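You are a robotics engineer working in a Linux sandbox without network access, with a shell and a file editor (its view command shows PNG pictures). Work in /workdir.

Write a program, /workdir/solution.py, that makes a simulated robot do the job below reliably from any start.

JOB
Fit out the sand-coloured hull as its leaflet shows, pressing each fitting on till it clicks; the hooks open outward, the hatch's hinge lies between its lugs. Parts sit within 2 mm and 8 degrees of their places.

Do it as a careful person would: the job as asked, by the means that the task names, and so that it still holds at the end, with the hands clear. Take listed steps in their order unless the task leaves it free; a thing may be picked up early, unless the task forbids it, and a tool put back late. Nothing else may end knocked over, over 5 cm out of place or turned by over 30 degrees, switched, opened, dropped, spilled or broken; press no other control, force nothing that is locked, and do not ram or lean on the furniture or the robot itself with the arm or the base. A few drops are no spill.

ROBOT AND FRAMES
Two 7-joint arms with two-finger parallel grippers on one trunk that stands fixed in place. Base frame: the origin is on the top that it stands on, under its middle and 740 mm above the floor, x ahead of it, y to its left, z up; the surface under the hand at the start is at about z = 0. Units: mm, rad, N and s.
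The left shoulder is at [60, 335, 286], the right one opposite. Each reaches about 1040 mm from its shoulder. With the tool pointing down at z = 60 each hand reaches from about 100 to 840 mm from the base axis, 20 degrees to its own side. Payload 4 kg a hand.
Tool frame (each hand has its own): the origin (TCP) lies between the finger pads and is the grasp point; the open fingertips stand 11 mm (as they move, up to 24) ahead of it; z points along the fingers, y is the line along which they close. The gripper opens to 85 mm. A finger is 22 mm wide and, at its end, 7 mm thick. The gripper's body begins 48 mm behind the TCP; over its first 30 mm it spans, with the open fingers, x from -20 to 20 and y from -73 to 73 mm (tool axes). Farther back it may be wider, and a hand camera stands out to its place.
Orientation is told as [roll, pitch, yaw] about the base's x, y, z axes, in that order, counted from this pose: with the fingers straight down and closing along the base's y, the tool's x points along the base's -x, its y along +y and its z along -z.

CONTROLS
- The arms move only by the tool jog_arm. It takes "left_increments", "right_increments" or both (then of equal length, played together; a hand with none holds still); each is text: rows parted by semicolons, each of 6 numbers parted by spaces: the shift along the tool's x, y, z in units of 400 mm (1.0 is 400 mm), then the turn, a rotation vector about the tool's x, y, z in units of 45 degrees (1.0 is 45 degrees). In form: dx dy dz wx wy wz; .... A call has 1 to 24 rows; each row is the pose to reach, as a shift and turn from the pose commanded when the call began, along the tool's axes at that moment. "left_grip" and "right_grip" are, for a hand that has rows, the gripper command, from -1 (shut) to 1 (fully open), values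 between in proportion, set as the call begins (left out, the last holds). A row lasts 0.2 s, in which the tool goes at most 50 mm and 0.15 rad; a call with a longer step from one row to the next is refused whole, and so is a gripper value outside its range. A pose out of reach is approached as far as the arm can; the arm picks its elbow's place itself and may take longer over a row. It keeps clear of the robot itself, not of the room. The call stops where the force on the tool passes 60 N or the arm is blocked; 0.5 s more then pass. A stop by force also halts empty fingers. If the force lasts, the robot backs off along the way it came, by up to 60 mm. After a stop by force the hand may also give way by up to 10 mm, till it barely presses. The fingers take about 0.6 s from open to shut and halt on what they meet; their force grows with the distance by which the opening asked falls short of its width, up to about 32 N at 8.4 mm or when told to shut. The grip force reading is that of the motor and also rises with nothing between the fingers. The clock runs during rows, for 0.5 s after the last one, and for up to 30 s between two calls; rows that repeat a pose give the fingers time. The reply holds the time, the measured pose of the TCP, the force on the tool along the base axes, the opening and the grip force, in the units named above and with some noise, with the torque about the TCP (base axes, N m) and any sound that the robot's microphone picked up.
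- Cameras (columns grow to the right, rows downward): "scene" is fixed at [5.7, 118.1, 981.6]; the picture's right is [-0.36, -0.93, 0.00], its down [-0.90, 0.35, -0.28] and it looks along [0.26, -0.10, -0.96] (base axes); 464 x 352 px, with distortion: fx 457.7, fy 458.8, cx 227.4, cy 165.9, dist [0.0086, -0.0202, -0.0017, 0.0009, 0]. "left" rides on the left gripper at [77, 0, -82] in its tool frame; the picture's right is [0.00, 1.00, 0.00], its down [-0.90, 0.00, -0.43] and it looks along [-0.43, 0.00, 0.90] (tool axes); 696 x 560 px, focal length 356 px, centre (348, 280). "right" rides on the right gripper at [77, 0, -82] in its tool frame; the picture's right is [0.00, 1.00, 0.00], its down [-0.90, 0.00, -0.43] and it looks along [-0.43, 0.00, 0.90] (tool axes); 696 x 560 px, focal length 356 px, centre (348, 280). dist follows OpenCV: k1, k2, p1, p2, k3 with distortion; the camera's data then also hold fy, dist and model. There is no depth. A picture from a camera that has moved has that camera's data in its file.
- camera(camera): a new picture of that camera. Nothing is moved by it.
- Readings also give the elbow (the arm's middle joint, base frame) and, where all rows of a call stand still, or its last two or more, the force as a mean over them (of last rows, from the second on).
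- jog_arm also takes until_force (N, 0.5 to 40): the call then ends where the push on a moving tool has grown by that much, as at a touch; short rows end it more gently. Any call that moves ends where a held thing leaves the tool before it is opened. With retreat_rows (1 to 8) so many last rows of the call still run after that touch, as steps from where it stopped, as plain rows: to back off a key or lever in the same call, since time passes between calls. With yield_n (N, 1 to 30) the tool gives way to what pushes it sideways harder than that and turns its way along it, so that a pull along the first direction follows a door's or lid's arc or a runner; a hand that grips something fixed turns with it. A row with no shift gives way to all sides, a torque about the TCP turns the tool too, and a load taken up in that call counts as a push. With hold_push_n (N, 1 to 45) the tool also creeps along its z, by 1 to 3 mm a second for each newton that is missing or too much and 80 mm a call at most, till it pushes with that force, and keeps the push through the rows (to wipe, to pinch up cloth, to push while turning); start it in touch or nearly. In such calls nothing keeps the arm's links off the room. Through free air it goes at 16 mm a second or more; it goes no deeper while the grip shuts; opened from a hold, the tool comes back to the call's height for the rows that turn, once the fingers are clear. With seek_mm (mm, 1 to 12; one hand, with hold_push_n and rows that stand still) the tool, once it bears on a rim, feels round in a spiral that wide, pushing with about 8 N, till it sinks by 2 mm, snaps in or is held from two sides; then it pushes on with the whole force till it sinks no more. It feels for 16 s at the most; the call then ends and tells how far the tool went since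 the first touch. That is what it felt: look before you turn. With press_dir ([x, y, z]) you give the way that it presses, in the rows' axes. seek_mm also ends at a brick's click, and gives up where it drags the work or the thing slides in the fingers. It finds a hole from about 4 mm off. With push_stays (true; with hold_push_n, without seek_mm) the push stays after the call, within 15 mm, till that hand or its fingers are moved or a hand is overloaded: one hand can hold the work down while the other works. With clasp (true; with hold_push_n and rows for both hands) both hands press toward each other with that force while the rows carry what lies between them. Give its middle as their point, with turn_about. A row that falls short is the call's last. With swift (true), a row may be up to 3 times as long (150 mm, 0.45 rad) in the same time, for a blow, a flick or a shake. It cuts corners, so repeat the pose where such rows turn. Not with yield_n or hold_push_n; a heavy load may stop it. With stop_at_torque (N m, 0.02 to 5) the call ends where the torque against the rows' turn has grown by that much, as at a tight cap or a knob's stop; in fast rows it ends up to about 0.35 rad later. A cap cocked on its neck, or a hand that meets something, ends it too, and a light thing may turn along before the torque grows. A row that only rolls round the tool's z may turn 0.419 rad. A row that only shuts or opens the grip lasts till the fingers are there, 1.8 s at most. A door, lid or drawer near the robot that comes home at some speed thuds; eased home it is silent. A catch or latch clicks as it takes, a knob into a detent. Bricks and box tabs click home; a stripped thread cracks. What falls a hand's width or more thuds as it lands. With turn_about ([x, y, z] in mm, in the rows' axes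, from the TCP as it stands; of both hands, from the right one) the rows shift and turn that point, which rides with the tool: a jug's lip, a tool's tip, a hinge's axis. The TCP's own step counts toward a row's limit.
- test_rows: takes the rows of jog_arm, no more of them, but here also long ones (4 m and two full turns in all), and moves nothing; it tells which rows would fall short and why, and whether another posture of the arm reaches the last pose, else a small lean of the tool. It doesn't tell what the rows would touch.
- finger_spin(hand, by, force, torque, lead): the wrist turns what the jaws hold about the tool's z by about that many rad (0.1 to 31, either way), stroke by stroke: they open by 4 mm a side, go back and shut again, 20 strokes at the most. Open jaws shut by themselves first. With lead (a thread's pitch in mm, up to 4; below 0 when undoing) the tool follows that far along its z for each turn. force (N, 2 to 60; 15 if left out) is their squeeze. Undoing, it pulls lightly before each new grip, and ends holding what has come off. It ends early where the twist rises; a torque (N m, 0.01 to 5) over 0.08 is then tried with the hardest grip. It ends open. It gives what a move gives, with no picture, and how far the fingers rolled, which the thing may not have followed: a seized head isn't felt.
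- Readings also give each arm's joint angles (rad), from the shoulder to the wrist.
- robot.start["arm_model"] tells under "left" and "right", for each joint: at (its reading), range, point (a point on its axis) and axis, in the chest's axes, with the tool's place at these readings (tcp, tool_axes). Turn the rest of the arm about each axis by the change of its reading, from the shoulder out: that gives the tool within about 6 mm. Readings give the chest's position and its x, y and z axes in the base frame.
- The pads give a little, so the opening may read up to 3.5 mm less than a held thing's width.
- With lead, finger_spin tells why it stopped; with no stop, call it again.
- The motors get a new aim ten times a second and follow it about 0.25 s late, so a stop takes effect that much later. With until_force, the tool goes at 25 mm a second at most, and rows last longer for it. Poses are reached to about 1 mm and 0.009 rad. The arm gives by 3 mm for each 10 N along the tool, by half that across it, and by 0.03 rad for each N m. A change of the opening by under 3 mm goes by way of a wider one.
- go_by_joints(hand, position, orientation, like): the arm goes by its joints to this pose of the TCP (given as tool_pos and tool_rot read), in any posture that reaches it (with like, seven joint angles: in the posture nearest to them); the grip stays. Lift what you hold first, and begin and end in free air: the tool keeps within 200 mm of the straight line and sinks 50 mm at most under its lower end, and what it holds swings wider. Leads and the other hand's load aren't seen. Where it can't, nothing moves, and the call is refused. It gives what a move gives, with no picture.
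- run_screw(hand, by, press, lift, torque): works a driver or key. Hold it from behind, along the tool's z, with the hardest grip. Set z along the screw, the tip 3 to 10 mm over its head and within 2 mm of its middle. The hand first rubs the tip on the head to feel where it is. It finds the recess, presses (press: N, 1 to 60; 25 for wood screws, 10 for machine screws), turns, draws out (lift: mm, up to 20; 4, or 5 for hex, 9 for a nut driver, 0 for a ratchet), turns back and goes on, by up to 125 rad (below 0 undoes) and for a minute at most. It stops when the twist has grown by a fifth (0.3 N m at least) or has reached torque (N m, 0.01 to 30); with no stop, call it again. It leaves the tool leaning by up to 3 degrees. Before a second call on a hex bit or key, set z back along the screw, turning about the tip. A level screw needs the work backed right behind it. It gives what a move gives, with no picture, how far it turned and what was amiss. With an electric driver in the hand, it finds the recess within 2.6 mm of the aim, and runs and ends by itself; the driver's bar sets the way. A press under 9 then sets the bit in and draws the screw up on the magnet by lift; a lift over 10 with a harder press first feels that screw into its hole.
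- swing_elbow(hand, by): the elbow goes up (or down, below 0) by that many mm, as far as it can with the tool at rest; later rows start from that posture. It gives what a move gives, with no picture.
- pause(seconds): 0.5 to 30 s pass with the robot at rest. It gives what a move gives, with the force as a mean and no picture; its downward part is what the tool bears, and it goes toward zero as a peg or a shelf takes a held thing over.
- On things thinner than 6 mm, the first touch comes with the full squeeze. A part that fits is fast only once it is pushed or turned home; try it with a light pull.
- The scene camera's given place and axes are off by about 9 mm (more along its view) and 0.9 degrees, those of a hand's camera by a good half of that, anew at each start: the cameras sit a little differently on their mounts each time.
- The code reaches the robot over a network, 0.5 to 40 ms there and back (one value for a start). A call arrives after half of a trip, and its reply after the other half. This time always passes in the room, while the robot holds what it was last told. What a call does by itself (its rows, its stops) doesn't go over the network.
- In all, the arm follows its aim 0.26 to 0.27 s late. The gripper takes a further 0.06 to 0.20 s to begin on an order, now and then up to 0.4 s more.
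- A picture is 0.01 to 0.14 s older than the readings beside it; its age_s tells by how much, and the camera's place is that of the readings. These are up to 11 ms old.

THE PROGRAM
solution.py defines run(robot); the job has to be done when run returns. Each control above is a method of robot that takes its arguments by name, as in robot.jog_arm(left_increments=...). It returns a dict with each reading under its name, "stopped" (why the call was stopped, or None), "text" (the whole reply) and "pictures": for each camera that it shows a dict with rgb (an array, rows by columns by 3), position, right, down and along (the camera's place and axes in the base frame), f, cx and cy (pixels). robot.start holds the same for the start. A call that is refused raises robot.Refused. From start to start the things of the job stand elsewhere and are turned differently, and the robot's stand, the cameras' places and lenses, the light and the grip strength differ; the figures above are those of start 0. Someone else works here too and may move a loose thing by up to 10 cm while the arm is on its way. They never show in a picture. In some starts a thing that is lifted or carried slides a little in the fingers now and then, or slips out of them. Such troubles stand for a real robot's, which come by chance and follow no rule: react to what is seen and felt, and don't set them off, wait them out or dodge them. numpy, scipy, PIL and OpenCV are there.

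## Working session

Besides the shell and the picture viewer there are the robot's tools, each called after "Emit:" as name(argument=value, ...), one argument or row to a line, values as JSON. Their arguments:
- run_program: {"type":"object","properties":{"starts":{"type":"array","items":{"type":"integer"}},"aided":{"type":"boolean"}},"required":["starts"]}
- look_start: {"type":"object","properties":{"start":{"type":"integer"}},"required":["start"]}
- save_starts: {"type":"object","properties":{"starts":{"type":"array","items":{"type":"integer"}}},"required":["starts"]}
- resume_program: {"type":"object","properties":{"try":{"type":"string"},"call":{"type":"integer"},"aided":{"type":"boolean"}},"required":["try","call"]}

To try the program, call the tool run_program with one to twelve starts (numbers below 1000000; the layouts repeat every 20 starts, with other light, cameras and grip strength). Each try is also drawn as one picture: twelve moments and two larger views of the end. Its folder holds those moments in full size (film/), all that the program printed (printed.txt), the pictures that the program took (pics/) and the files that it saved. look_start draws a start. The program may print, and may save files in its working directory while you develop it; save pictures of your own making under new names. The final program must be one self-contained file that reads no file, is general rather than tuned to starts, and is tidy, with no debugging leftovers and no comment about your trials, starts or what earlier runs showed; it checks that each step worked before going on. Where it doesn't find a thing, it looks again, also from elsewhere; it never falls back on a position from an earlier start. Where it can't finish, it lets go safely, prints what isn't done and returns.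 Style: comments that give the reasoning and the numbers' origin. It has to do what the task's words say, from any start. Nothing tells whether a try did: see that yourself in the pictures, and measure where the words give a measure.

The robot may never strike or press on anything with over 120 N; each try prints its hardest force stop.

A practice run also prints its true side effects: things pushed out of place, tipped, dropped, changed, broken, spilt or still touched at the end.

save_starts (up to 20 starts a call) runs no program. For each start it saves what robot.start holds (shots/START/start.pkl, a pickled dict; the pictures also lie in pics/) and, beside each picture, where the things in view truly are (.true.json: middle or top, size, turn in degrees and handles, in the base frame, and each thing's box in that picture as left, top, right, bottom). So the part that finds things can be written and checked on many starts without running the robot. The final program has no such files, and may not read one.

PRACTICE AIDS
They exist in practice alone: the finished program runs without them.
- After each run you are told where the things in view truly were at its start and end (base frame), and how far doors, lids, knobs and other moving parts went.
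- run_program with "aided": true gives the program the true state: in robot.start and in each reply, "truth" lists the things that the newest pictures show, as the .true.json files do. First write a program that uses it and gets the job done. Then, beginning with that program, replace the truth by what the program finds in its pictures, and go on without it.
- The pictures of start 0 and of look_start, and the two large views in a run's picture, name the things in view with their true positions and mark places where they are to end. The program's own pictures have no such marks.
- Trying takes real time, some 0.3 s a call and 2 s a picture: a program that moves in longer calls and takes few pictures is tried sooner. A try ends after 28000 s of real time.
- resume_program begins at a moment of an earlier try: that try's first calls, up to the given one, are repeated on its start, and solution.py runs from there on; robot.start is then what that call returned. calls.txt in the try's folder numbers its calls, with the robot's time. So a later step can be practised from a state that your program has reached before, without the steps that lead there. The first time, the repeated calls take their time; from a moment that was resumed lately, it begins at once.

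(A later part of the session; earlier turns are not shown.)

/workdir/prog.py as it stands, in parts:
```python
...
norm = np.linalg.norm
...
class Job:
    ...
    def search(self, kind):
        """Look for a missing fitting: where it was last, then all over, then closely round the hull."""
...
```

```bash
cd /workdir; ls runs | tr '\n' ' '; echo; grep -c "seat w 4.6" runs/0{1,2}*/trace.txt | grep -v ":0"; for f in $(grep -l "seat w 4.6" runs/02*/trace.txt); do echo $f; grep -A12 "seat w 4.6" $f | grep -v "study\|+ " | cut -c1-160 | head -14; done | head -90
```

```text
002_start5 003_start0 004_start0 005_start0 006_start0 007_start0 008_start0 009_start0 010_start0 011_start0 012_start4 013_start0 013_start14 013_start17 013_start20 013_start24 013_start29 013_start4 013_start40 013_start8 013_start9 014_start24 015_start24 016_start0 017_start0 018_start1 018_start10 018_start11 018_start13 018_start18 018_start19 018_start4 018_start5 019_start5 020_start5 021_start12 021_start13 021_start15 021_start16 021_start2 021_start3 021_start6 021_start7 022_start5 023_start13 024_start14 024_start17 024_start6 024_start7 024_start8 024_start9 
runs/018_start11/trace.txt:1
runs/018_start5/trace.txt:1
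runs/021_start12/trace.txt:2
runs/021_start13/trace.txt:3
runs/021_start16/trace.txt:1
runs/021_start2/trace.txt:1
runs/023_start13/trace.txt:1
runs/024_start14/trace.txt:1
runs/024_start17/trace.txt:1
runs/024_start7/trace.txt:1
runs/021_start12/trace.txt
[925] plan 2.1s left seat w 4.6 tip [ 0.  -5.9 27.5] tilt 40/50 cam [-0.6 -0.  -0.8] spare 14 8 cost 0.14 0.26 q3 -0.7 -0.35
[930]    pickview 194 m 0.88 a 0.86
[936]    measure 195 w 4.4 m 0.78 a 0.92 [-1.58  0.37  0.89 -0.4  -2.06  0.1 ] err [-0.4 -0.1 -0.1] yaw 93/-87 tilt 88/90 hull [-1.29 -0.52]
[941]    measure 196 w 4.4 m 0.78 a 0.94 [ 0.1   0.1  -0.19 -0.23  0.42 -0.08] err [0.3 0.1 1.3] yaw -90/90 tilt 1/2 hull [-0.8   0.35]
[944]    >> jog_arm heard: snap
[944]    push 6 {} foot [ -50.06 -161.05   16.36] F [-0.8  1.2  6.3]
[949]    sits True [197] m 0.87 a 0.89 mud flap [0.28 0.81 2.  ] err [-2.5  0.3  0.8] yaw -90/89 tilt 2/0
[949]    -> True
[949] == attempt mud flap [ 52.  152.6  16. ] setbacks 0 t 1893.2
[960] plan 1.2s left seat w 22.0 tip [ 7.2  0.  20.1] tilt 18/20 cam [0.  0.9 0.3] spare 14 8 cost 0.00 0.07 q3 0.0 0.0
[964]    pickview 201 m 0.72 a 0.99
--
[1073] plan 2.0s left seat w 4.6 tip [ 0.   1.4 32.1] tilt 10/10 cam [-1.   0.  -0.2] spare 14 8 cost 0.00 0.16 q3 0.0 0.0
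[1077]    pickview 235 m 0.61 a 0.95
runs/021_start13/trace.txt
[1015] plan 1.6s left seat w 4.6 tip [ 0.  -1.7 32. ] tilt 10/10 cam [ 1.   0.  -0.2] spare 14 8 cost 0.00 0.07 q3 0.0 0.0
[1019]    pickview 250 m 0.85 a 0.88
[1025]    measure 251 w 4.4 m 0.76 a 0.97 [-1.14  0.09  0.01 -0.11 -1.68  0.04] err [-0.7 -0.4 -0.5] yaw 89/-91 tilt 2/1 hull [-0.3  0.2]
[1030] XX attempt Dropped it slipped out of the fingers
[1030] == attempt mud flap [ -52.  -161.6   16. ] setbacks 1 t 2261.5
[1030]    SEARCH mud flap [291.17   2.05  25.42]
[1049] plan 0.2s left seat w 22.0 tip [ 4.9  0.  26.6] tilt 40/50 cam [ 0.  -0.6 -0.8] spare 14 8 cost 0.33 0.38 q3 0.35 0.0
[1053]    pickview 258 m 0.92 a 0.94
[1059]    measure 259 w 21.9 m 0.88 a 0.96 [-0.36  0.49  0.93 -0.46 -0.37  0.35] err [-0.1 -0.9  0.3] yaw 73/-115 tilt 90/90 hull [ 0.01 -0.82]
--
[1084] plan 1.1s left seat w 4.6 tip [ 0.   1.4 32.1] tilt 10/10 cam [1.  0.  0.2] spare 14 8 cost 0.07 0.16 q3 0.35 0.0
[1088]    pickview 265 m 0.68 a 0.95
[1095]    measure 266 w 4.4 m 0.86 a 0.99 [ 6.18 -0.5  -1.19  0.51  8.54 -0.11] err [-2.6 -0.5  1.8] yaw 89/-91 tilt 8/0 hull [0. 0.]
[1101]    FORCED drop at [ 51. 168.  44.]
runs/021_start16/trace.txt
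[942] plan 2.3s left seat w 4.6 tip [ 0.   0.  32.5] tilt 0/0 cam [-1. -0.  0.] spare 14 8 cost 0.00 0.07 q3 0.0 0.0
[946]    pickview 222 m 0.81 a 0.92
[953] XX attempt Dropped it slipped out of the fingers
[953] == attempt mud flap [ -52.  -161.6   16. ] setbacks 2 t 2001.9
[953]    SEARCH mud flap [219.41 -99.17  18.7 ]
[975] plan 1.0s right seat w 22.0 tip [-6.   0.  19.5] tilt 0/0 cam [-0.  1. -0.] spare 14 8 cost 0.06 0.10 q3 0.0 0.0
[983]    pickview 229 m 0.92 a 0.92
[989]    measure 230 w 22.0 m 0.88 a 0.96 [-1.03  0.21  0.51 -0.21 -1.39  0.09] err [ 0.1  0.1 -0.6] yaw 89/-92 tilt 1/0 hull [ 0.68 -0.08]
[994]    measure 231 w 22.0 m 0.69 a 0.95 [-0.26  0.02  0.35 -0.05  0.02  0.05] err [-0.  -0.6 -1. ] yaw 90/-90 tilt 0/1 hull [-0.07 -0.11]
runs/021_start2/trace.txt
[1159] plan 4.5s left seat w 4.6 tip [ 0.   4.2 32.2] tilt 30/40 cam [ 0.8  0.  -0.6] spare 14 4 cost 0.30 0.25 q3 0.0 0.0
[1165]    pickview 280 m 0.67 a 0.96
[1171]    measure 281 w 4.7 m 0.75 a 0.99 [-2.21 -0.78 -2.32  1.   -6.19  0.1 ] err [ 1.4  0.3 -0.5] yaw -89/-88 tilt 64/89 hull [0.1  0.31]
[1183]    FORCED drop at [-82. 157.  46.]
[1184] XX attempt Dropped forced
[1185] == attempt mud flap [-52.  152.6  16. ] setbacks 1 t 2514.5
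[1185]    SEARCH mud flap [330.89 270.25  45.63]
[1205] plan 0.2s left DOWN [215.7  13.9   2.2] z[0.5  0.87 0.  ] x[-0. -0.  1.] w 22.0 tip [-1.5  0.  22.5] tilt 11/0 cam [0.5 0.9 0. ] spare 14 8 cost 0.44 0.2
[1209]    pickview 288 m 0.78 a 0.97
runs/023_start13/trace.txt
[158] plan 2.4s left seat w 4.6 tip [ 0.   1.3 32.6] tilt 10/10 cam [ 1.   0.  -0.2] spare 14 8 cost 0.00 0.14 q3 0.0 0.0
[162]    pickview 33 m 0.69 a 0.95
[168]    measure 34 w 4.3 m 0.78 a 0.99 [-1.4  -0.17  0.14  0.21 -2.04  0.02] err [-0.6 -0.5  0.6] yaw 89/-91 tilt 2/0 hull [-0.31 -0.01]
[177]    measure 35 w 4.3 m 0.78 a 0.98 [ 0.09  0.12 -0.13 -0.15  0.16  0.12] err [0.1 0.5 0.5] yaw 90/-90 tilt 0/2 hull [-0.26  0.13]
[180]    >> jog_arm heard: snap
[180]    push 6 {} foot [ 52.67 152.46  16.75] F [-2.3  0.   7.9]
[186]    sits True [36] m 0.83 a 0.95 mud flap [0.29 0.49 0.66] err [-1.1  0.5 -0.3] yaw -91/-90 tilt 0/0
[186]    -> True
[186] == attempt mud flap [-52.  152.6  16. ] setbacks 0 t 2838.6
[196] plan 1.0s left DOWN [225.   45.   -0.2] z[0. 0. 1.] x[ 0.5  -0.87  0.  ] w 22.0 tip [ 6.4  0.  25.5] tilt 50/40 cam [ 0.4 -0.7 -0.6] spare 14 8 cost 0.41 
[201]    pickview 40 m 0.91 a 0.93
runs/024_start14/trace.txt
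[1113] plan 1.1s right seat w 4.6 tip [ 0.   0.  32.5] tilt 0/0 cam [-1. -0.  0.] spare 14 8 cost 0.00 0.07 q3 0.0 0.0
[1117]    pickview 228 m 0.88 a 0.92
[1125]    measure 229 w 4.5 m 0.90 a 0.97 [-0.93 -0.5   0.29  0.45 -1.46 -0.28] err [ 0.8 -0.4 -0.1] yaw 90/-90 tilt 2/1 hull [0. 0.]
[1130]    measure 230 w 4.5 m 0.88 a 0.99 [ 0.82 -0.28 -0.3   0.4   1.02  0.1 ] err [0.2 0.4 0.1] yaw 90/-90 tilt 1/1 hull [ 0.65 -0.06]
[1132]    >> jog_arm heard: snap
[1132]    push 6 {} foot [ -51.99 -162.     16.23] F [-0.4 -1.4  5.4]
[1138]    sits True [231] m 0.75 a 0.94 mud flap [0.87 0.61 1.45] err [-0.4  0.1  0.3] yaw -89/-90 tilt 1/0
[1138]    -> True
[1138] == attempt mud flap [ 52.  152.6  16. ] setbacks 0 t 2189.1
[1150] plan 6.6s right seat w 22.0 tip [ 6.9  0.  17.8] tilt 8/10 cam [-0.   1.   0.2] spare 14 8 cost 0.00 0.07 q3 0.0 0.0
[1154]    pickview 235 m 0.82 a 0.96
runs/024_start17/trace.txt
[2395] plan 11.8s right seat w 4.6 tip [ 0.  12.4 28. ] tilt 25/40 cam [0.8 0.  0.6] spare 7 4 cost 0.86 0.32 q3 0.0 -0.35
[2399]    pickview 653 m 0.77 a 0.92
[2405]    measure 654 w 4.0 m 0.82 a 0.97 [ 0.27  0.22  0.18 -0.24  0.49  0.07] err [0.1 0.4 0.2] yaw 90/90 tilt 64/65 hull [0.37 0.32]
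[2413]    measure 655 w 4.0 m 0.74 a 0.86 [ 1.15  0.54  0.5  -0.61  1.75 -0.41] err [-1.1  0.2 -0.6] yaw 90/90 tilt 2/2 hull [-2.23  0.12]
[2417]    >> jog_arm heard: snap
[2417]    push 6 {} foot [-51.25 152.23  15.82] F [-1.  -0.4  4.8]
[2422]    >> jog_arm heard: pop
[2423]    PRESS mud flap
[2430]    >> jog_arm heard: snap
[2430]    push 6 {} foot None F [-1.9 -2.4  6.5]
[2433]    sits True [656] m 0.78 a 0.98 mud flap [0.38 0.75 1.12] err [0.6 0.5 0.4] yaw -89/90 tilt 1/0
[2433]    -> True
[2452]    sits True [657, 658] m 0.88 a 0.88 mud flap [0.22 0.78 0.9 ] err [0.5 0.7 0.4] yaw -91/90 tilt 0/0
runs/024_start7/trace.txt
[1244] plan 1.9s left seat w 4.6 tip [ 0.   1.2 33.1] tilt 10/10 cam [ 1.   0.  -0.2] spare 14 8 cost 0.00 0.12 q3 0.0 0.0
```

```bash
cd /workdir; cat m1.py; cat sim.py; cat build.sh; cat src/c_vision.py
```

```text
from dev import *
L=Log(sys.argv[1]);ids=[int(a) for a in sys.argv[2:]]
ims=[]
for _,i,st in L.of('measure'):
    if i not in ids: continue
    j=L.set(st);v=L.view(i);kind,held=j.carrying
    class A: 
        tool=v.tool;opening=v.opening
        def view(s): return v
    try: j.measure(A())
    except Setback as e: print(i,e)
    p=v.tool@j.carrying[1]
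    ims.append(draw(v,[(kind.shape,p,j.solids()),(HULL,j.hull,j.solids(HULL)+kind.shape.at(p))],scale=2.5,crop=(apply(p,kind.shape.middle),125)))
cv2.imwrite('v/a.png',np.vstack([np.hstack(ims[k:k+3]+[ims[0]*0]*(3-len(ims[k:k+3]))) for k in range(0,len(ims),3)]))
# offline planning test: sim.py seed mode layouts...   mode: 0 plain, 1 moved, 2 dropped
from dev import *
import types
def layout(s):
    T=[]
    for c in ('scene','left','right'):
        for t in json.load(open(f'shots/{s}/pics/000_{c}.true.json'))['things']:
            if not any(u['name']==t['name'] and norm(np.subtract(u['centre'],t['centre']))<3 for u in T): T.append(t)
    hull=[t for t in T if 'sand-col' in t['name']][0];hull=frame([*hull['centre'][:2],0])
    fl=[t for t in T if 'flap' in t['name']];rk=[t for t in T if 'fittings rack' in t['name']]
    yaw=(fl[0]['yaw']+90)*DEG
    rack=frame([*rk[0]['centre'][:2],0],about_z(yaw)) if rk else frame([*(np.array(max(fl,key=lambda t:t['centre'][1])['centre'])-90*about_z(yaw)@Y)[:2],0],about_z(yaw))
    things=[Thing(FLAP,rack@frame([0,y,8],about_z(-np.pi/2))) for y in (-18,18,54,90)]
    for k in KINDS[:5]:
        for t in T:
            if t['name']=='large '+k.name:
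                R=about_z(t['yaw']*DEG)
                if t['tilt']>20: p=frame([*t['centre'][:2],0],R)@k.lying(Y+.07*Z if t['centre'][2]<9 else -X)
                else: p=frame(np.array(t['centre'])-R@k.shape.middle,R);p[2,3]=8 if p[2,3]>5 else 0
                things.append(Thing(k,p))
    return hull,rack,things
class Bot:
    class Refused(Exception): pass
    def __init__(s): s.start=pickle.load(open('shots/0/start.pkl','rb'));s.r=dict(s.start);s.n=0;s.width=None
    def put(s,hand,tool,like):
        arm=s.arm[hand];q=np.array(like)
        if norm(arm.forward(q)[0][:3,3]-tool[:3,3])>1:
            c=arm.station(tool,q)
            if c is None: raise s.Refused('unreachable')
            q=c[1]
        s.r.update({hand+'_tool_pos':tool[:3,3],hand+'_tool_rot':Rotation.from_matrix(tool[:3,:3]@UPRIGHT).as_euler('xyz'),hand+'_joint angles':q})
    def reply(s,text=''): s.n+=1;return dict(s.r,text=text,stopped=None)
    def go_by_joints(s,hand,position,orientation,like):
        s.put(hand,frame(position,Rotation.from_euler('xyz',orientation).as_matrix()@UPRIGHT),like);return s.reply()
    def jog_arm(s,**a):
        hand='left' if 'left_increments' in a else 'right';arm=s.arm[hand];row=np.array(a[hand+'_increments'].split(';')[-1].split(),float)[:3]*400
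        if 'hold_push_n' in a: s.put(hand,raised(arm.tool,-9),arm.joints);return s.reply('heard: snap')
        if hand+'_grip' in a:
            w=(a[hand+'_grip']+1)/2*85;s.r[hand+'_grip_width']=s.width if s.width and w<s.width else w
        if (arm.tool@frame(row))[2,3]<5: row*=0
        try: s.put(hand,arm.tool@frame(row),arm.joints)
        except s.Refused: pass
        return s.reply()
prog.refine=lambda shape,prior,*a,**k:(prior,1.0)
prog.agreement=lambda *a:1.0
Arm.view=lambda a:types.SimpleNamespace(eye=apply(a.tool,EYE))
def place(j,thing,rng,near,spread,downs):
    others=Obstacles([s for s in j.solids(thing)])
    while True:
        spread+=.3;k=thing.kind;p=frame([*(near[:2]+rng.uniform(-spread,spread,2)),0],about_z(rng.uniform(0,7)))@k.lying(downs[rng.integers(len(downs))])
        if others.gap(carried(p,k.cloud))>1 and p[0,3]>30: thing.pose=p;return
class J(Job):
    def study(s,v,a): pass
    def find_hull(s): pass
    def calibrate(s,arm):
        n=sum(len(s.look(arm,apply(s.hull,[0,y,45]),210,az)) for y,az in ((-130, (-90, -170)), (0, (180,)), (130, (170, 90)), (-60, (70,))))
        arm.camera.calibrated=True
        if n<6: s.log.append('cal %s %d'%(arm.hand,n))
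    def measure(s,arm): pass
    def let_go(s,arm,spare):
        t=super().let_go(arm,spare);t.pose=raised(t.pose,max(0,-apply(t.pose,t.kind.shape.corners)[:,2].min()));return t
    def sits(s,*a): return True
    def pick(s,thing,tr):
        s.link.robot.width=tr.width
        try: super().pick(thing,tr)
        except Setback:
            if thing not in s.loose: s.loose.append(thing)
            raise
        finally: s.link.robot.width=None
        s.picks+=1
        if s.mode==2 and s.rng.random()<.4 and not s.dropped:
            s.dropped=True;a,b=thing.middle,tr.place.pose[:3,3];place(s,thing,s.rng,a+(b-a)*s.rng.random(),70,thing.kind.stands);s.loose.append(thing);tr.arm.holding=None
            s.log.append('[%s z%.0f at %s]'%(thing.kind.name,thing.pose[2,2],thing.middle[:2].round()));raise Dropped('')
    def attempt(s,k,seat):
        try: return super().attempt(k,seat)
        except Setback as e:
            if not isinstance(e,Dropped): s.log.append('%s:%s'%(k.name[-5:],e))
            raise
    def fit(s,n):
        s.dropped=False;s.picks=0;prog.ATTEMPTS=8
        try: super().fit(n)
        except Setback as e:
            k=STEPS[n][0];t=min([t for t in s.loose if t.kind is k],key=lambda t:norm(t.middle-(s.hull@STEPS[n][1])[:3,3]))
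            s.log.append('FAILED %s %s'%(k.name,t.middle.round()));pickle.dump((s.hull,s.rack,[(t.kind.name,t.pose) for t in s.loose],list(s.fitted),n),open('v/fail_%d_%d_%d.pkl'%(s.seed,s.lay,n),'wb'))
            s.loose.remove(t);s.fitted[n]=STEPS[n]
        if s.picks>1+s.dropped: s.log.append('picks %d'%s.picks)
def make(lay,seed,mode):
    b=Bot();j=J(b);b.arm={a.hand:a for a in j.arms};j.hull,j.rack,j.loose=layout(lay);j.log=[];j.mode=mode;j.rng=np.random.default_rng(seed*100+lay);j.seed,j.lay=seed,lay
    return j
if __name__=='__main__':
  seed,mode=int(sys.argv[1]),int(sys.argv[2])
  for lay in map(int,sys.argv[3:]):
    j=make(lay,seed,mode);t0=time.time()
    if mode==1:
        for t in j.loose:
            if t.pose[2,3]<3 and t.pose[2,2]>.9: place(j,t,j.rng,t.middle,75,[-Z])
    try: j.work()
    except Setback as e: j.log.append('STOP %s'%e)
    print(lay,len(j.fitted),'%.0fs'%(time.time()-t0),j.link.robot.n,[a.hand[0] for a in j.arms if a.camera.calibrated],' | '.join(j.log),flush=True)
#!/bin/bash
# build.sh [harness files...]: concatenates the program (and dev harness) into solution.py
cat src/[a-f]_*.py > prog.py
cat prog.py "$@" > solution.py
# --------------------------------------------------------------------- vision

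TABLE_TINT = np.float32([0.84, 1, 1.12])  # the table's blue beside a neutral white
BLUR = 0.3  # pixels by which a soft lens lets the bright side of an edge eat into the dark one

# Which colours a known solid may show, so that they are no sign of a loose fitting.
SHOWS = {"green": ("green", "dark"), "dark": ("dark",), "red": ("red",), "sand": ("sand", "dark"),
         "lit sand": ("sand",), "pin": ("dark",), "white": ("white",), "metal": ("white",), "table": (), "finger": ("dark", "green"),
         "any": ("green", "dark", "red", "white", "sand")}


def contrast(colour, r, g, b):
    """Measures of which one falls by about one from a paint to what usually lies behind it."""
    total = r + g + b + 0.2
    darkness, redness, greenness = -np.log(b + 0.05), (r - g) / total, (g - b) / total
    return np.array({"dark": [darkness, -6 * redness],  # against the table, against shaded sand
                     "green": [darkness, -6 * redness], 
                     "green on dark": [darkness, -darkness, -6 * redness, 6 * greenness],
                     "red": [3 * redness], "pin": [3 * (b - r)]}.get(colour, [3 * (r - b)]))


def sample(image, pixels):
    """Interpolated values at (..., 2) pixels; zero outside the picture."""
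    rows = np.float32(pixels).reshape(-1, 2)
    rows = np.vstack([rows, np.zeros((1024 - len(rows) % 1024, 2), np.float32)]).reshape(-1, 1024, 2)
    values = cv2.remap(image, rows, None, cv2.INTER_LINEAR).reshape(-1, *image.shape[2:])
    return values[:pixels.size // 2].reshape(pixels.shape[:-1] + image.shape[2:])


class Camera:
    """What is known of one hand camera: its given place on the tool, its mounting error, its white balance."""

    def __init__(self):
        self.given, self.mount, self.tint, self.calibrated = None, np.eye(4), TABLE_TINT, False

    def balanced(self, rgb):
        """The picture scaled so that the table has its true tint and a brightness of one."""
        pixels = rgb[::4, ::4].reshape(-1, 3) + 1
        bright = pixels[pixels[:, 1] > 0.55 * np.percentile(pixels[:, 1], 90)]
        blueness = bright[:, 2] / bright[:, 0]
        table = np.median(bright[blueness > 0.93 * np.percentile(blueness, 95)], 0)
        if table[2] > 1.15 * table[0]:  # else no table is in view, and the last tint holds
            self.tint = table / table[1]
        return rgb * np.float32(TABLE_TINT / self.tint / table[1])


class View:
    """One picture: where it was taken from, and how well each pixel matches each colour."""

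    def __init__(self, picture, camera, tool, opening):
        # A picture's own place and the tool's reading scatter apart by half a millimetre.  Going by
        # the tool alone keeps what is seen in the same frame as what the arm is told.
        if camera.given is None:
            axes = Rotation.from_matrix(np.c_[picture["right"], picture["down"], picture["along"]]).as_matrix()
            camera.given = inverse(tool) @ frame(picture["position"], axes)
        self.camera, self.given = camera, tool @ camera.given
        self.focal, self.centre = picture["f"], np.array([picture["cx"], picture["cy"]])
        self.fingers = [solid.moved(tool) for solid in finger_solids(opening)]
        self.image = cv2.GaussianBlur(camera.balanced(np.float32(picture["rgb"])), (0, 0), 0.7)
        r, g, b = cv2.split(self.image)
        light = (r + g + b) / 3
        redder, bluer = (r - g) / (light + 0.06), (b - g) / (light + 0.06)
        warm = redder - bluer
        # Thresholds lie midway between the kit's paints and the table, lit or in shade.
        red = ramp(redder + bluer, 0.18, 0.32) * ramp(redder, 0.1, 0.2)  # glare pales it, but it keeps this hue
        green = ramp(bluer, -0.1, -0.2) * ramp(redder, 0.02, -0.06)
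        sand = ramp(warm, 0.17, 0.3) * ramp(redder, 0, 0.06) * (1 - red)
        dark = ramp(light + abs(warm), 0.66, 0.5) * (1 - np.maximum.reduce([red, green, sand]))
        dark = np.maximum(dark, ramp(light, 0.2, 0.14) * (1 - red - green))  # black mirrors the hull's tint
        white = ramp(light, 0.6, 0.75) * ramp(abs(warm - 0.04), 0.2, 0.12)
        table = ramp(warm, -0.14, -0.2) * ramp(light, 0.45, 0.6)
        self.colour = dict(red=red, green=green, sand=sand, dark=dark, white=white, table=table)
        self.black = ramp(light, 0.38, 0.26)  # darker than grey metal or white in shade
        self.blends = {}

    def likeness(self, colours):
        if colours not in self.blends:
            self.blends[colours] = np.minimum(sum(self.colour[c] for c in colours), 1)
        return self.blends[colours]

    @property
    def pose(self):
        return self.given @ self.camera.mount

    @property
    def eye(self):
        return self.pose[:3, 3]

    def project(self, points):
        local = apply(inverse(self.pose), points)
        return local[..., :2] / np.maximum(local[..., 2:], 1) * self.focal + self.centre

    def rays(self, pixels):
        return unit(np.c_[(pixels - self.centre) / self.focal, np.ones(len(pixels))]) @ self.pose[:3, :3].T

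    def shows(self, pixels, margin=3):
        size = np.array(self.image.shape[1::-1])
        return ((pixels >= margin) & (pixels < size - 1 - margin)).all(-1)


def outline(shape, pose, view, others):
    """The visible points of a thing's outline, with their pixels, outward normals and colours."""
    sight = shape.spots - apply(inverse(pose), view.eye)
    rim = np.flatnonzero((sight * shape.face1).sum(1) * (sight * shape.face2).sum(1) < 0)
    rim = rim[view.shows(view.project(apply(pose, shape.spots[rim])), 6)]
    points = apply(pose, shape.spots[rim])
    pixels, depth = view.project(points), norm(sight[rim], axis=1)
    normals = np.cross(sight[rim], shape.along[rim])
    normals *= np.sign((normals * (shape.face1 + shape.face2)[rim]).sum(1))[:, None]
    normals = unit((normals @ pose[:3, :3].T @ view.pose[:3, :3])[:, :2])
    # An edge counts if its own colour lies just inside it, and another one behind it just outside.
    solids = shape.at(pose) + others + view.fingers
    colours = np.array([s.colour for s in solids] + ["none"])
    own = colours[shape.owner[rim]]
    probes = pixels + normals * np.array([-2, -0.4, 0.4, 2])[:, None, None]
    reach, met = (a.reshape(4, -1) for a in cast(solids, view.eye, view.rays(probes.reshape(-1, 2))))
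    inside = (colours[met] == own) & (met < len(shape.solids))
    outside = (colours[met] != own) & (colours[met] != "finger") & ((reach > depth - 2) | (own == "pin"))
    keep = inside[:2].all(0) & outside[2:].all(0)
    own = np.where((own == "green") & np.isin(colours[met[3]], ("dark", "metal")), "green on dark", own)
    return points[keep], pixels[keep], normals[keep], own[keep]


def edge_offsets(view, pixels, normals, colours, reach):
    """How far along each normal the picture's edge lies, in pixels; NaN where there is none."""
    steps = np.arange(-reach - 2.5, reach + 2.6, 0.5)
    line = pixels[:, None] + normals[:, None] * steps[:, None]
    profile = sample(view.image, line)
    leaving = np.zeros((len(line), len(steps) - 8))
    for colour in set(colours):
        these = colours == colour
        level = contrast(colour, *np.moveaxis(profile[these], 2, 0))
        inside = 1 if colour == "pin" else sample(view.likeness(SHOWS[colour.split()[0]]), line[these, :-8])
        leaving[these] = np.minimum((level[..., :-8] - level[..., 8:]).max(0), 1) * np.sqrt(inside)
    slope = norm(profile[:, 6:-2] - profile[:, 2:-6], axis=2)
    before, here, after, leaving = slope[:, :-2], slope[:, 1:-1], slope[:, 2:], leaving[:, 1:-1]
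    # The steepest place of a change from the thing's colour to another, the nearer the better.
    merit = ((here >= before) & (here > after) & (leaving > 0.2)) * np.sqrt(here) * leaving
    best = (merit * np.exp(-(steps[5:-5] / reach) ** 2)).argmax(1)
    a, b, c, merit = (v[np.arange(len(best)), best] for v in (before, here, after, merit))
    return np.where(merit > 0, steps[5:-5][best] + 0.25 * (a - c) / np.minimum(a - 2 * b + c, -1e-9), np.nan)


def freedom(shift, spin, axes=np.eye(3), pivot=np.zeros(3)):
    """A pose's likely errors as columns: mm along, and degrees about, axes through a pivot beside its origin."""
    modes = np.kron(np.eye(2), axes) * np.r_[np.broadcast_to(shift, 3), np.broadcast_to(spin, 3) * DEG]
    modes[:3, 3:] = np.cross(pivot, modes[3:, 3:].T).T
    return modes


def refine(shape, prior, modes, views, others, reaches=(6, 4, 3, 2), calibrate=None):
< truncated lines 269-279 >
...ate.mount, np.eye(4)))
    for reach in reaches:
        slopes, offsets = [np.zeros((0, len(state)))], [np.zeros(0)]
        for view in views:
            points, pixels, normals, colours = outline(shape, pose, view, others)
            if len(points):
                # How each edge point moves along its normal, in pixels, as the thing or the camera moves.
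                axes, sight = view.pose[:3, :3], points - view.eye
                tilt = -((pixels - view.centre) * normals).sum(1) / view.focal
                push = np.c_[normals, tilt] @ axes.T * (view.focal / (sight @ axes[:, 2]))[:, None]
                by_thing = np.c_[push, np.cross(points - pose[:3, 3], push)] @ modes
                by_mount = -np.c_[push @ axes, np.cross(sight, push) @ axes] @ mount_modes
                by_blur = np.where(colours == "pin", -BLUR, BLUR)  # pins are the dark side of the hull's edges
                slopes.append(np.c_[by_thing, by_mount * (view.camera is calibrate), by_blur])
                offsets.append(edge_offsets(view, pixels, normals, colours, reach) - by_blur * state[-1])
        slopes, offsets = np.vstack(slopes), np.concatenate(offsets)
        expected, found = len(offsets), np.isfinite(offsets)
        slopes, offsets = slopes[found], offsets[found]
        step = np.zeros(len(state))
        for scale in (reach / 2, reach / 3, reach / 4, reach / 4):
            # Stray edges lose their weight.  Neighbours err alike, so each counts as good to a pixel only.
            weighted = slopes.T / (1 + ((offsets - slopes @ step) / scale) ** 2)
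            step = np.linalg.solve(weighted @ slopes + np.eye(len(state)), weighted @ offsets - state)
        state += step
        pose = nudged(prior, modes @ state[:count])
        if calibrate:
            calibrate.mount = nudged(np.eye(4), mount_modes @ state[count:-1])
    return pose, (abs(offsets - slopes @ step) < 1).sum() / (expected + 10)


class Evidence:
    """What a view shows beyond the things already known."""

    def __init__(self, view, known):
        self.view = view
        height, width = view.image.shape[:2]
        rows, columns = np.arange(1, height, 3), np.arange(1, width, 3)
        self.rays = view.rays(grid(rows, columns)[:, ::-1]).reshape(len(rows), len(columns), 3)
        self.reach = np.full((height, width), 5000, np.float32)
        self.fresh = {colour: view.colour[colour].copy() for colour in SHOWS["any"]}
        self.explain(known + view.fingers)

    def explain(self, solids):
        """Take these solids as known from now on."""
        def spread(values):  # to full size, and 3 px wider for the models' errors
            small = cv2.dilate(np.float32(values).reshape(self.rays.shape[:2]), np.ones((3, 3)))
            return cv2.resize(small, self.reach.shape[::-1], interpolation=cv2.INTER_NEAREST)

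        reach, met = cast(solids, self.view.eye, self.rays.reshape(-1, 3))
        self.reach = np.minimum(self.reach, -spread(-np.minimum(reach, 5000)))
        self.counted = {}
        surface = self.rays * np.minimum(reach, 5000).reshape(*self.rays.shape[:2], 1)
        level = abs(unit(np.cross(*np.gradient(surface, axis=(0, 1))))[..., 2].ravel()) > 0.9
        names = np.array([solid.colour for solid in solids] + ["table"])[met]
        names = np.where(level & (names == "sand"), "lit sand", names)
        for colour, fresh in self.fresh.items():
            fresh *= 1 - spread(np.isin(names, [name for name in SHOWS if colour in SHOWS[name]]))
        self.fresh["dark"] *= 1 - spread(np.isin(names, ("metal", "white"))) * (1 - self.view.black)

    def votes(self, colours):
        """Per pixel: +1 for these colours unexplained, -1 for other colours, 0 if it cannot be told."""
        if colours not in self.counted:
            self.counted[colours] = np.minimum(sum(self.fresh[c] for c in colours), 1) + self.view.likeness(colours) - 1
        return self.counted[colours]

    def read(self, image, points, slack=4):
        """An image's values at some points, zero where they are hidden."""
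        pixels = self.view.project(points)
        return sample(image, pixels) * (sample(self.reach, pixels) > norm(points - self.view.eye, axis=-1) - slack)


def find_slab(evidence, colour, size, height, area, cover=(), before=None):
    """The pose of a level rectangle of one colour and the share of it seen, from a plan of the area.

    Colours that may `cover` it count neither way.  A pose known `before` stands
    unless another one explains clearly more.
    """
    cell = 3.0
    xs, ys, offsets = np.arange(*area[0], cell), np.arange(*area[1], cell), np.arange(-55, 56) * cell

    def votes(points):
        return np.float32(np.clip(sum(e.read(e.votes((colour,)) + e.view.likeness(cover), points) for e in evidence), -1, 1))

    def stencil(angle):  # the rectangle counts for the colour, a rim round it against
        beyond = (abs(grid(offsets, offsets) @ turn(Z * angle)[:2, :2]) - np.array(size) / 2).max(1)
        return np.float32(((beyond < 0) - 0.5 * ((beyond > 0) & (beyond < 8))) / (beyond < 0).sum())

    plan, options = votes(grid(xs, ys, [height])).reshape(len(xs), -1), []
    for angle in np.arange(-90, 90, 3) * DEG:
        score = cv2.filter2D(plan, -1, stencil(angle).reshape(len(offsets), -1), borderType=cv2.BORDER_CONSTANT)
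        i, j = np.unravel_index(score.argmax(), score.shape)
        options.append((frame((xs[i], ys[j], 0), turn(Z * angle)), score[i, j]))
    best = max(options, key=lambda option: option[1])
    if before is not None:
        seen = votes(apply(before, grid(offsets, offsets, [height]))) @ stencil(0)
        if seen > -0.2 and best[1] < max(seen + 0.1, 0.45):
            return before, 1.0
    return best


def sightings(evidence, area):
    """Places over the area where the views agree on a fitting's colours, the plainest first."""
    cell = 3.0  # below the flap's thickness, so that none slips between the cells
    axes = [np.arange(*area[0], cell), np.arange(*area[1], cell), np.arange(2, 90, cell)]
    points = grid(*axes)
    yes, no = np.zeros((2, len(points)), np.int8)
    for e in evidence:
        for some in np.array_split(np.flatnonzero(no < 2), 16):  # in portions, to spare memory
            vote = e.read(e.votes(("green", "red", "dark")), points[some])
            yes[some] += vote > 0.4
            no[some] += vote < -0.6
    taken = (yes >= 2 + 2 * no) & (no < 2)
    density = ndimage.gaussian_filter(np.float32(taken).reshape([len(a) for a in axes]), 5 / cell, mode="constant")
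    peaks = np.flatnonzero((density == ndimage.maximum_filter(density, 7)) & (density > 0.08))
    places = []
    for peak in peaks[np.argsort(-density.ravel()[peaks])]:
        lump = points[taken]
        place = points[peak]
        for _ in range(3):  # slide to the middle of the lump
            place = lump[norm(lump - place, axis=1) < 20].mean(0)
        places.append(place)
    return places


def apart(turns, axes, others):
    """The angles between one orientation of a fitting and others, if some turns of it count as the same."""
    traces = [((axes @ same[:3, :3]) * others).sum((-2, -1)) for same in turns]
    return np.arccos(np.clip((np.max(traces, 0) - 1) / 2, -1, 1))


def lookalikes(kind):
    return [flip @ twin for flip in kind.flips for twin in kind.twins]


@functools.cache
def orientations(kind):
    """Outlines a fitting may have: each face, edge or corner of a cube down, turned in steps of 15 degrees."""
    kept, same = np.eye(3)[None], lookalikes(kind)
    for down in sorted(grid(*[[-1, 0, 1]] * 3), key=norm)[1:]:
        for yaw in np.arange(0, 360, 15) * DEG:
            axes = turn(Z * yaw) @ aligned(unit(down), -Z)
            if apart(same, axes, kept).min() > 10 * DEG:
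                kept = np.vstack([kept, axes[None]])
    return kept


def guesses(kind, place, evidence):
    """Rough poses near a place, best first, each with the area (mm2) that its silhouettes explain."""
    shape, axes = kind.shape, orientations(kind)
    cell = (shape.radius + 1) / 16  # each silhouette is drawn on 33 x 33 cells
    shifts = grid(*[np.arange(-12, 12.1, 2)] * 3)
    play = int(21 / cell) + 1  # the longest of these shifts, in cells
    span = np.arange(-16 - play, 17 + play) * cell
    score = np.zeros((len(axes), len(shifts)), np.float32)
    for e in evidence:
        sight = place - e.view.eye
        basis = aligned(Z, unit(sight))
        patch = e.read(e.votes(kind.colours), place + grid(span, span) @ basis[:, :2].T, shape.radius)
        windows = np.lib.stride_tricks.sliding_window_view(np.float32(patch).reshape(len(span), -1), (33, 33))
        drawn = np.zeros((len(axes), 33, 33), np.uint8)
        for solid in shape.solids:
            local = (solid.corners - shape.middle) @ axes.swapaxes(1, 2) @ basis
            flat = local[..., 1::-1] / (1 + local[..., 2:] / norm(sight)) / cell + 16
            for canvas, corners in zip(drawn, np.ascontiguousarray(flat * 16, np.int32)):
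                cv2.fillConvexPoly(canvas, cv2.convexHull(corners), 1, shift=4)
        overlap = np.float32(drawn).reshape(len(axes), -1) @ windows.reshape(-1, 33 * 33).T
        i, j = np.rint(shifts @ basis[:, :2] / cell).astype(int).T + play
        score += overlap[:, i * (2 * play + 1) + j] * cell ** 2
    score *= np.where(abs(axes[:, 2]).max(1) > 0.99, 1, 0.93)[:, None]  # things mostly lie on a face
    best, poses = score.max(1), []
    while len(poses) < 5 and best.max() > max(0.8 * score.max(), 0):
        i = best.argmax()
        poses.append((best[i], frame(place + shifts[score[i].argmax()] - axes[i] @ shape.middle, axes[i])))
        best[apart(lookalikes(kind), axes[i], axes) < 28 * DEG] = 0
    return poses


def covered(kind, pose, view, others):
    """The pixels, one to a square millimetre, at which a fitting should be in sight."""
    middle = apply(pose, kind.shape.middle)
    span = np.arange(-kind.shape.radius, kind.shape.radius)
    points = middle + grid(span, span) @ aligned(Z, unit(middle - view.eye))[:, :2].T
    met = cast(kind.shape.at(pose) + others + view.fingers, view.eye, unit(points - view.eye))[1]
    pixels = view.project(points[(met >= 0) & (met < len(kind.shape.solids))])
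    return pixels[view.shows(pixels)]


def agreement(kind, pose, views, others):
    """The share of a fitting's place that shows its colours; a glimpse of it counts for little."""
    like = np.concatenate([sample(v.likeness(kind.colours), covered(kind, pose, v, others)) for v in views])
    return (like.sum() + 50) / (len(like) + 50)


def markings(kind, pose, views, others):
    """From -1 to 1: how well the holes and straps that should be in sight agree with the pictures."""
    if not kind.marks:
        return 0
    spots, normals, steps, dark = (np.array(column, float) for column in zip(*kind.marks))
    points = apply(pose, [spots, spots + steps, spots - steps])
    total, weight = 0, 0.5
    for view in views:
        sight, pixels = points - view.eye, view.project(points)
        reach = cast(others + view.fingers, view.eye, unit(sight).reshape(-1, 3))[0].reshape(3, -1)
        facing = -(unit(sight[0]) * (normals @ pose[:3, :3].T)).sum(1)
        trust = np.maximum(facing - 0.2, 0) * (view.shows(pixels) & (reach > norm(sight, axis=2))).all(0)
        mark, *ground = sample(view.image, pixels)[..., 1]
        total += trust @ (dark * (2 * ramp(mark / (np.min(ground, 0) + 0.01), 0.97, 0.75) - 1))
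        weight += trust.sum()
    return total / weight


def settled(kind, pose):
    """The pose in which a fitting lies squarely on the table, if it nearly does; else None."""
    down = min(kind.stands, key=lambda direction: pose[2, :3] @ direction)
    lying, middle = kind.lying(down), apply(pose, kind.shape.middle)
    if pose[2, :3] @ unit(down) > -np.cos(15 * DEG) or abs(middle[2] - apply(lying, kind.shape.middle)[2]) > 3:
        return None
    return frame(middle * [1, 1, 0], aligned(pose[:3, :3] @ down, -Z) @ pose[:3, :3] @ lying[:3, :3].T) @ lying


def possible(kind, pose, others):
    """Whether a fitting rests on something and is not sunk in it; a foot in its socket is a quarter of it."""
    points = apply(pose, kind.cloud[:, :3])
    gaps = np.min([solid.distance(points) for solid in [*others, TABLE] if solid.colour != "any"], 0)
    return gaps.min() < 5 and (gaps < -1.5).mean() < 0.35


def recognise(kinds, place, evidence, others):
    """The (kind, pose) that best explains what the views show at a place, or None."""
    near = place + grid(*[[-4, 0, 4]] * 3)
    evidence = [e for e in evidence if e.read(e.votes(("green", "red", "dark")), near).max() > 0.4]
    evidence = sorted(evidence, key=lambda e: norm(e.view.eye - place))[:4]
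    views = [e.view for e in evidence]
    if len(views) < 2:
        return None
    share = {c: np.mean([e.read(e.fresh[c], near) for e in evidence]) for c in ("green", "red", "dark")}
    shown = {c for c in share if share[c] > 0.12 * sum(share.values())}
    rough = [(area, kind, pose) for kind in kinds
             if kind.colours[0] in shown or kind is WHEEL and "dark" in shown  # its tyre may be all that shows
             for area, pose in guesses(kind, place, evidence)]

    def tried(kind, pose, shift, spin, reaches):
        """(merit, kind, pose): the area explained, weighted by how well edges and marks agree.  Upright wins a tie."""
        for _ in range(2):  # a half-way fit gets a second go from where it has come to
            modes = freedom(shift, spin, pivot=pose[:3, :3] @ kind.shape.middle)
            pose, matched = refine(kind.shape, pose, modes, views, others, reaches)
            if not 0.35 < matched < 0.65:
                break
        votes = np.concatenate([sample(e.votes(kind.colours), covered(kind, pose, e.view, others)) for e in evidence])
        # Before dark parts of the hull its colours tell little; then its edges have to fit all the better.
        if matched < 0.5 or votes.sum() < max(0.9 - matched, 0.15) * len(votes) or not possible(kind, pose, others):
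            return 0, kind, pose
        weight = (0.5 + matched) * (1 + 0.25 * markings(kind, pose, views, others)) * (1 + 0.03 * pose[2, 2])
        return votes.sum() * weight, kind, pose

    def best(options):
        return max(options, key=lambda option: option[0], default=(0, None, None))

    options = [tried(kind, pose, 4, 10, (8, 6, 4, 3, 2)) for area, kind, pose in rough
               if area > 0.7 * max(r[0] for r in rough)]
    merit, kind, pose = best(options)
    if merit == 0:
        return None
    for flip in kind.flips:
        options.append(tried(kind, pose @ flip, 1.5, 4, (4, 3, 2)))
        square = settled(kind, options[-1][2])
        if square is not None:  # a thing is far likelier to lie squarely than a little askew
            merit, _, square = tried(kind, square, (1.5, 1.5, 0.1), (0.1, 0.1, 4), (4, 3, 2))
            options.append((1.12 * merit, kind, square))
    return best(options)[1:]
```

```bash
cd /workdir; python3 - <<'E'
import re,glob,numpy as np,collections
D=collections.defaultdict(list)
for f in glob.glob('runs/02[1-4]*/trace.txt')+glob.glob('runs/018*/trace.txt'):
    for l in open(f):
        m=re.search(r'sits (True|False) \[(.*?)\] m (\S+) a (\S+) (.*?) \[(.*?)\] (err \[(.*?)\] yaw (\S+) tilt (\S+)|no truth)',l)
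        if m:
            e=np.array(m[8].split(),float) if m[8] else np.zeros(3)
            D[m[5],',' in m[2]].append((m[1]=='True',float(m[3]),float(m[4]),np.linalg.norm(e),f[5:16],l.split()[0],m[10]))
for k,v in sorted(D.items()):
    a=np.array([x[:4] for x in v],float);t=a[a[:,0]>0]
    print(k,len(a),'true',len(t),'m',np.percentile(t[:,1],[0,5,20,50]).round(2),'a',np.percentile(t[:,2],[0,5,20,50]).round(2))
    for x in v:
        if (x[0] and x[3]>4 and k[0]!='hatch cover') or not x[0]: print('    ',x)
E
grep -h "DRAG\|dragged\|+ " runs/024_start{6,8,9,14}/trace.txt | grep -A2 DRAG | grep -v "^--" | cut -c1-110 | head -90
```

```text
('armour plate', False) 20 true 18 m [0.17 0.71 0.84 0.91] a [0.81 0.94 0.97 0.97]
     (False, 0.91, 0.85, np.float64(2.071231517720798), '021_start3/', '[183]', '0/0')
     (True, 0.17, 0.81, np.float64(24.76408690018673), '018_start11', '[171]', '1/90')
     (False, 0.0, 0.14, np.float64(25.17637781731121), '018_start11', '[189]', '0/90')
('armour plate', True) 32 true 31 m [0.67 0.7  0.82 0.85] a [0.89 0.89 0.9  0.92]
     (False, 0.12, 0.1, np.float64(24.331872102244827), '018_start11', '[196]', '0/90')
('hatch cover', False) 18 true 18 m [0.64 0.65 0.7  0.78] a [0.88 0.89 0.91 0.95]
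('hatch cover', True) 30 true 30 m [0.7  0.73 0.77 0.8 ] a [0.86 0.86 0.87 0.88]
('mud flap', False) 70 true 70 m [0.5  0.62 0.74 0.79] a [0.74 0.86 0.92 0.97]
     (True, 0.5, 0.74, np.float64(12.318279100588688), '024_start7/', '[1294]', '1/91')
('mud flap', True) 105 true 105 m [0.67 0.78 0.83 0.87] a [0.7  0.72 0.79 0.83]
('spare wheel', False) 16 true 16 m [0.31 0.36 0.48 0.73] a [0.91 0.92 0.93 0.94]
('spare wheel', True) 21 true 21 m [0.5  0.52 0.6  0.65] a [0.77 0.78 0.79 0.84]
('stowage box', False) 20 true 20 m [0.51 0.55 0.66 0.78] a [0.78 0.8  0.8  0.94]
('stowage box', True) 30 true 28 m [0.77 0.78 0.82 0.86] a [0.81 0.82 0.83 0.86]
     (False, 0.83, 0.84, np.float64(1.4352700094407325), '021_start12', '[1472]', '0/0')
     (False, 0.62, 0.93, np.float64(0.7071067811865475), '024_start17', '[2500]', '12/27')
('tow hook', False) 36 true 31 m [0.56 0.64 0.82 0.91] a [0.92 0.92 0.94 0.96]
     (False, 0.89, 0.93, np.float64(2.8178005607210745), '018_start4/', '[352]', '1/0')
     (False, 0.83, 0.98, np.float64(2.1563858652847827), '018_start5/', '[266]', '0/0')
     (False, 0.79, 0.98, np.float64(1.96468827043885), '018_start5/', '[382]', '2/0')
     (False, 0.81, 0.96, np.float64(2.3151673805580453), '018_start11', '[461]', '0/0')
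     (False, 0.77, 0.95, np.float64(2.891366458960192), '018_start11', '[571]', '0/0')
('tow hook', True) 65 true 65 m [0.81 0.83 0.85 0.88] a [0.8  0.81 0.84 0.87]
[294]    DRAG spare wheel [398.5 -80.6  46.3]
[300]    dragged to [ 398.5 -125.6   46.3] 19s
[310]     + spare wheel [ 399.4 -164.2    7.3] err [ 0.4 -0.2  0.3] yaw 15/-87 tilt 0/0
[405]    DRAG stowage box [347.2 341.1  11.2]
[414]    dragged to [324.7 380.1  11.2] 19s
[424]     + stowage box [333.4 363.4  11.2] err [0.4 0.4 0.2] yaw 131/142 tilt 90/90
[575]    DRAG tow hook [ 491.7 -193.2    8.1]
[583]    dragged to [ 478.7 -185.7    8.1] 12s
[599]     + tow hook [ 473.9 -203.5    5.6] err [-0.1  0.5  0.6] yaw 27/25 tilt 94/94
[870]    DRAG mud flap [ 467.6 -133.    18.6]
[876]    dragged to [ 456.  -176.5   18.6] 15s
[889]     + mud flap [ 467.3 -145.7    2.5] err [0.3 0.3 0.5] yaw 96/-96 tilt 90/90
[1142]    DRAG mud flap [467.3 265.   18.7]
[1149]    dragged to [455.6 308.5  18.7] 17s
[1159]     + mud flap [467.8 278.8   2.5] err [-0.2 -0.2  0.5] yaw -141/90 tilt 90/90
[1311]    DRAG mud flap [299.9 216.8  18.7]
[1317]    dragged to [288.3 260.3  18.7] 18s
[1327]     + mud flap [295.5 229.4   2.5] err [-0.5  0.4  0.5] yaw -50/108 tilt 90/90
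[232]    DRAG spare wheel [242.2 244.6   8.4]
[258]    dragged to [203.3 267.1   8.4] 47s
[272]     + spare wheel [216.5 259.7   7.3] err [ 0.5 -0.3  0.3] yaw -5/78 tilt 0/0
[440]    DRAG stowage box [322.  234.7  21. ]
[446]    dragged to [318.1 220.2  21. ] 21s
[456]     + stowage box [322.  231.1  21.1] err [-0.   0.1  1.1] yaw 92/-88 tilt 30/29
[592]    DRAG tow hook [ 431.6 -148.2   20.4]
[598]    dragged to [ 454.1 -187.1   20.4] 14s
[612]     + tow hook [ 447.7 -158.4    5.7] err [-0.3 -0.4  0.7] yaw -153/-154 tilt 94/94
[888]    DRAG mud flap [ 452.1 -159.5   18.7]
[894]    dragged to [ 413.1 -182.    18.7] 10s
[904]     + mud flap [ 430.5 -183.4    2.5] err [-0.5 -0.4  0.5] yaw 29/68 tilt 90/90
[1226]    DRAG mud flap [462.8 310.2   2.6]
[1235]    dragged to [432.8 310.2   2.6] 13s
[1245]     + mud flap [439.4 310.5   2.5] err [-0.6 -0.5  0.5] yaw -138/94 tilt 90/90
[1400]    DRAG mud flap [315.5 154.4   7.1]
[1410]    dragged to [315.5 109.4   7.1] 22s
[1421]     + mud flap [315.  111.6   6.5] err [ 0.  -0.4  0.5] yaw -6/-7 tilt 83/84
[245]    DRAG spare wheel [255.6  26.2   7.5]
[252]    dragged to [278.1 -12.8   7.5] 18s
[262]     + stowage box [235.  -96.9  11.5] err [-0.   0.1  0.5] yaw 37/-143 tilt 0/0
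[401]    DRAG stowage box [372.8 261.3  18.1]
[407]    dragged to [384.4 304.7  18.1] 9s
[417]     + stowage box [374.1 274.   11.2] err [0.1 0.  0.2] yaw 8/8 tilt 0/0
[507]    DRAG tow hook [ 432.  -174.1    8.3]
[513]    dragged to [ 421.4 -184.7    8.3] 9s
[523]     + tow hook [ 416.5 -171.     6.6] err [0.5 0.  1.6] yaw -9/-8 tilt 94/94
[995]    DRAG mud flap [ 466.4 -123.6   29.5]
[1004]    dragged to [ 454.8 -167.1   29.5] 16s
[1014]     + mud flap [ 466.  -147.1    2.5] err [ 0.  -0.1  0.5] yaw 180/116 tilt 90/90
[1274]    DRAG mud flap [459.2 291.6  18.7]
[1289]     + mud flap [459.2 291.4  19.9] err [ 0.2 -0.6  0.9] yaw 89/-91 tilt 0/0
[1298]     + mud flap [459.4 291.5  18.7] err [ 0.4 -0.5 -0.3] yaw 90/-91 tilt 0/0
[1371]    DRAG mud flap [319.7 224.9   6.2]
[1377]    dragged to [319.7 194.9   6.2] 17s
[1387]     + mud flap [320.6 196.6   6. ] err [ 0.6 -0.4  1. ] yaw -11/178 tilt 81/81
[457]    DRAG spare wheel [391.4 -77.8  44.6]
[463]    dragged to [ 391.4 -122.8   44.6] 19s
[497]     + stowage box [ 212.5 -178.7   11.3] err [-0.5  0.3  0.3] yaw 24/24 tilt 0/0
[635]    DRAG stowage box [313.8 210.4  14.9]
[641]    dragged to [317.7 195.9  14.9] 12s
[651]     + stowage box [318.5 197.2  14.3] err [0.5 0.2 0.3] yaw 37/37 tilt 8/8
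[740]    DRAG tow hook [ 431.7 -157.9   19.3]
[746]    dragged to [ 416.7 -183.9   19.3] 12s
[756]     + tow hook [ 417.  -175.5    5.6] err [-0.  -0.5  0.6] yaw -44/-42 tilt 94/94
[953]    DRAG mud flap [ 467.5 -147.    18.7]
[960]    dragged to [ 445.  -185.9   18.7] 11s
[974]     + mud flap [ 466.7 -163.5    2.5] err [-0.3  0.5  0.5] yaw 107/51 tilt 90/90
[1185]    DRAG mud flap [433.3 294.   18.7]
[1200]     + mud flap [433.5 294.1  18.6] err [ 0.5  0.1 -0.4] yaw 85/-95 tilt 0/0
[1209]     + mud flap [433.5 293.8  18.7] err [ 0.5 -0.2 -0.3] yaw 85/-95 tilt 0/0
[1280]    DRAG mud flap [317.3 215.9   5.5]
[1286]    dragged to [309.6 187.    5.5] 11s
[1296]     + mud flap [310.3 186.9   5.6] err [ 0.3 -0.1  0.6] yaw -12/167 tilt 86/86
```

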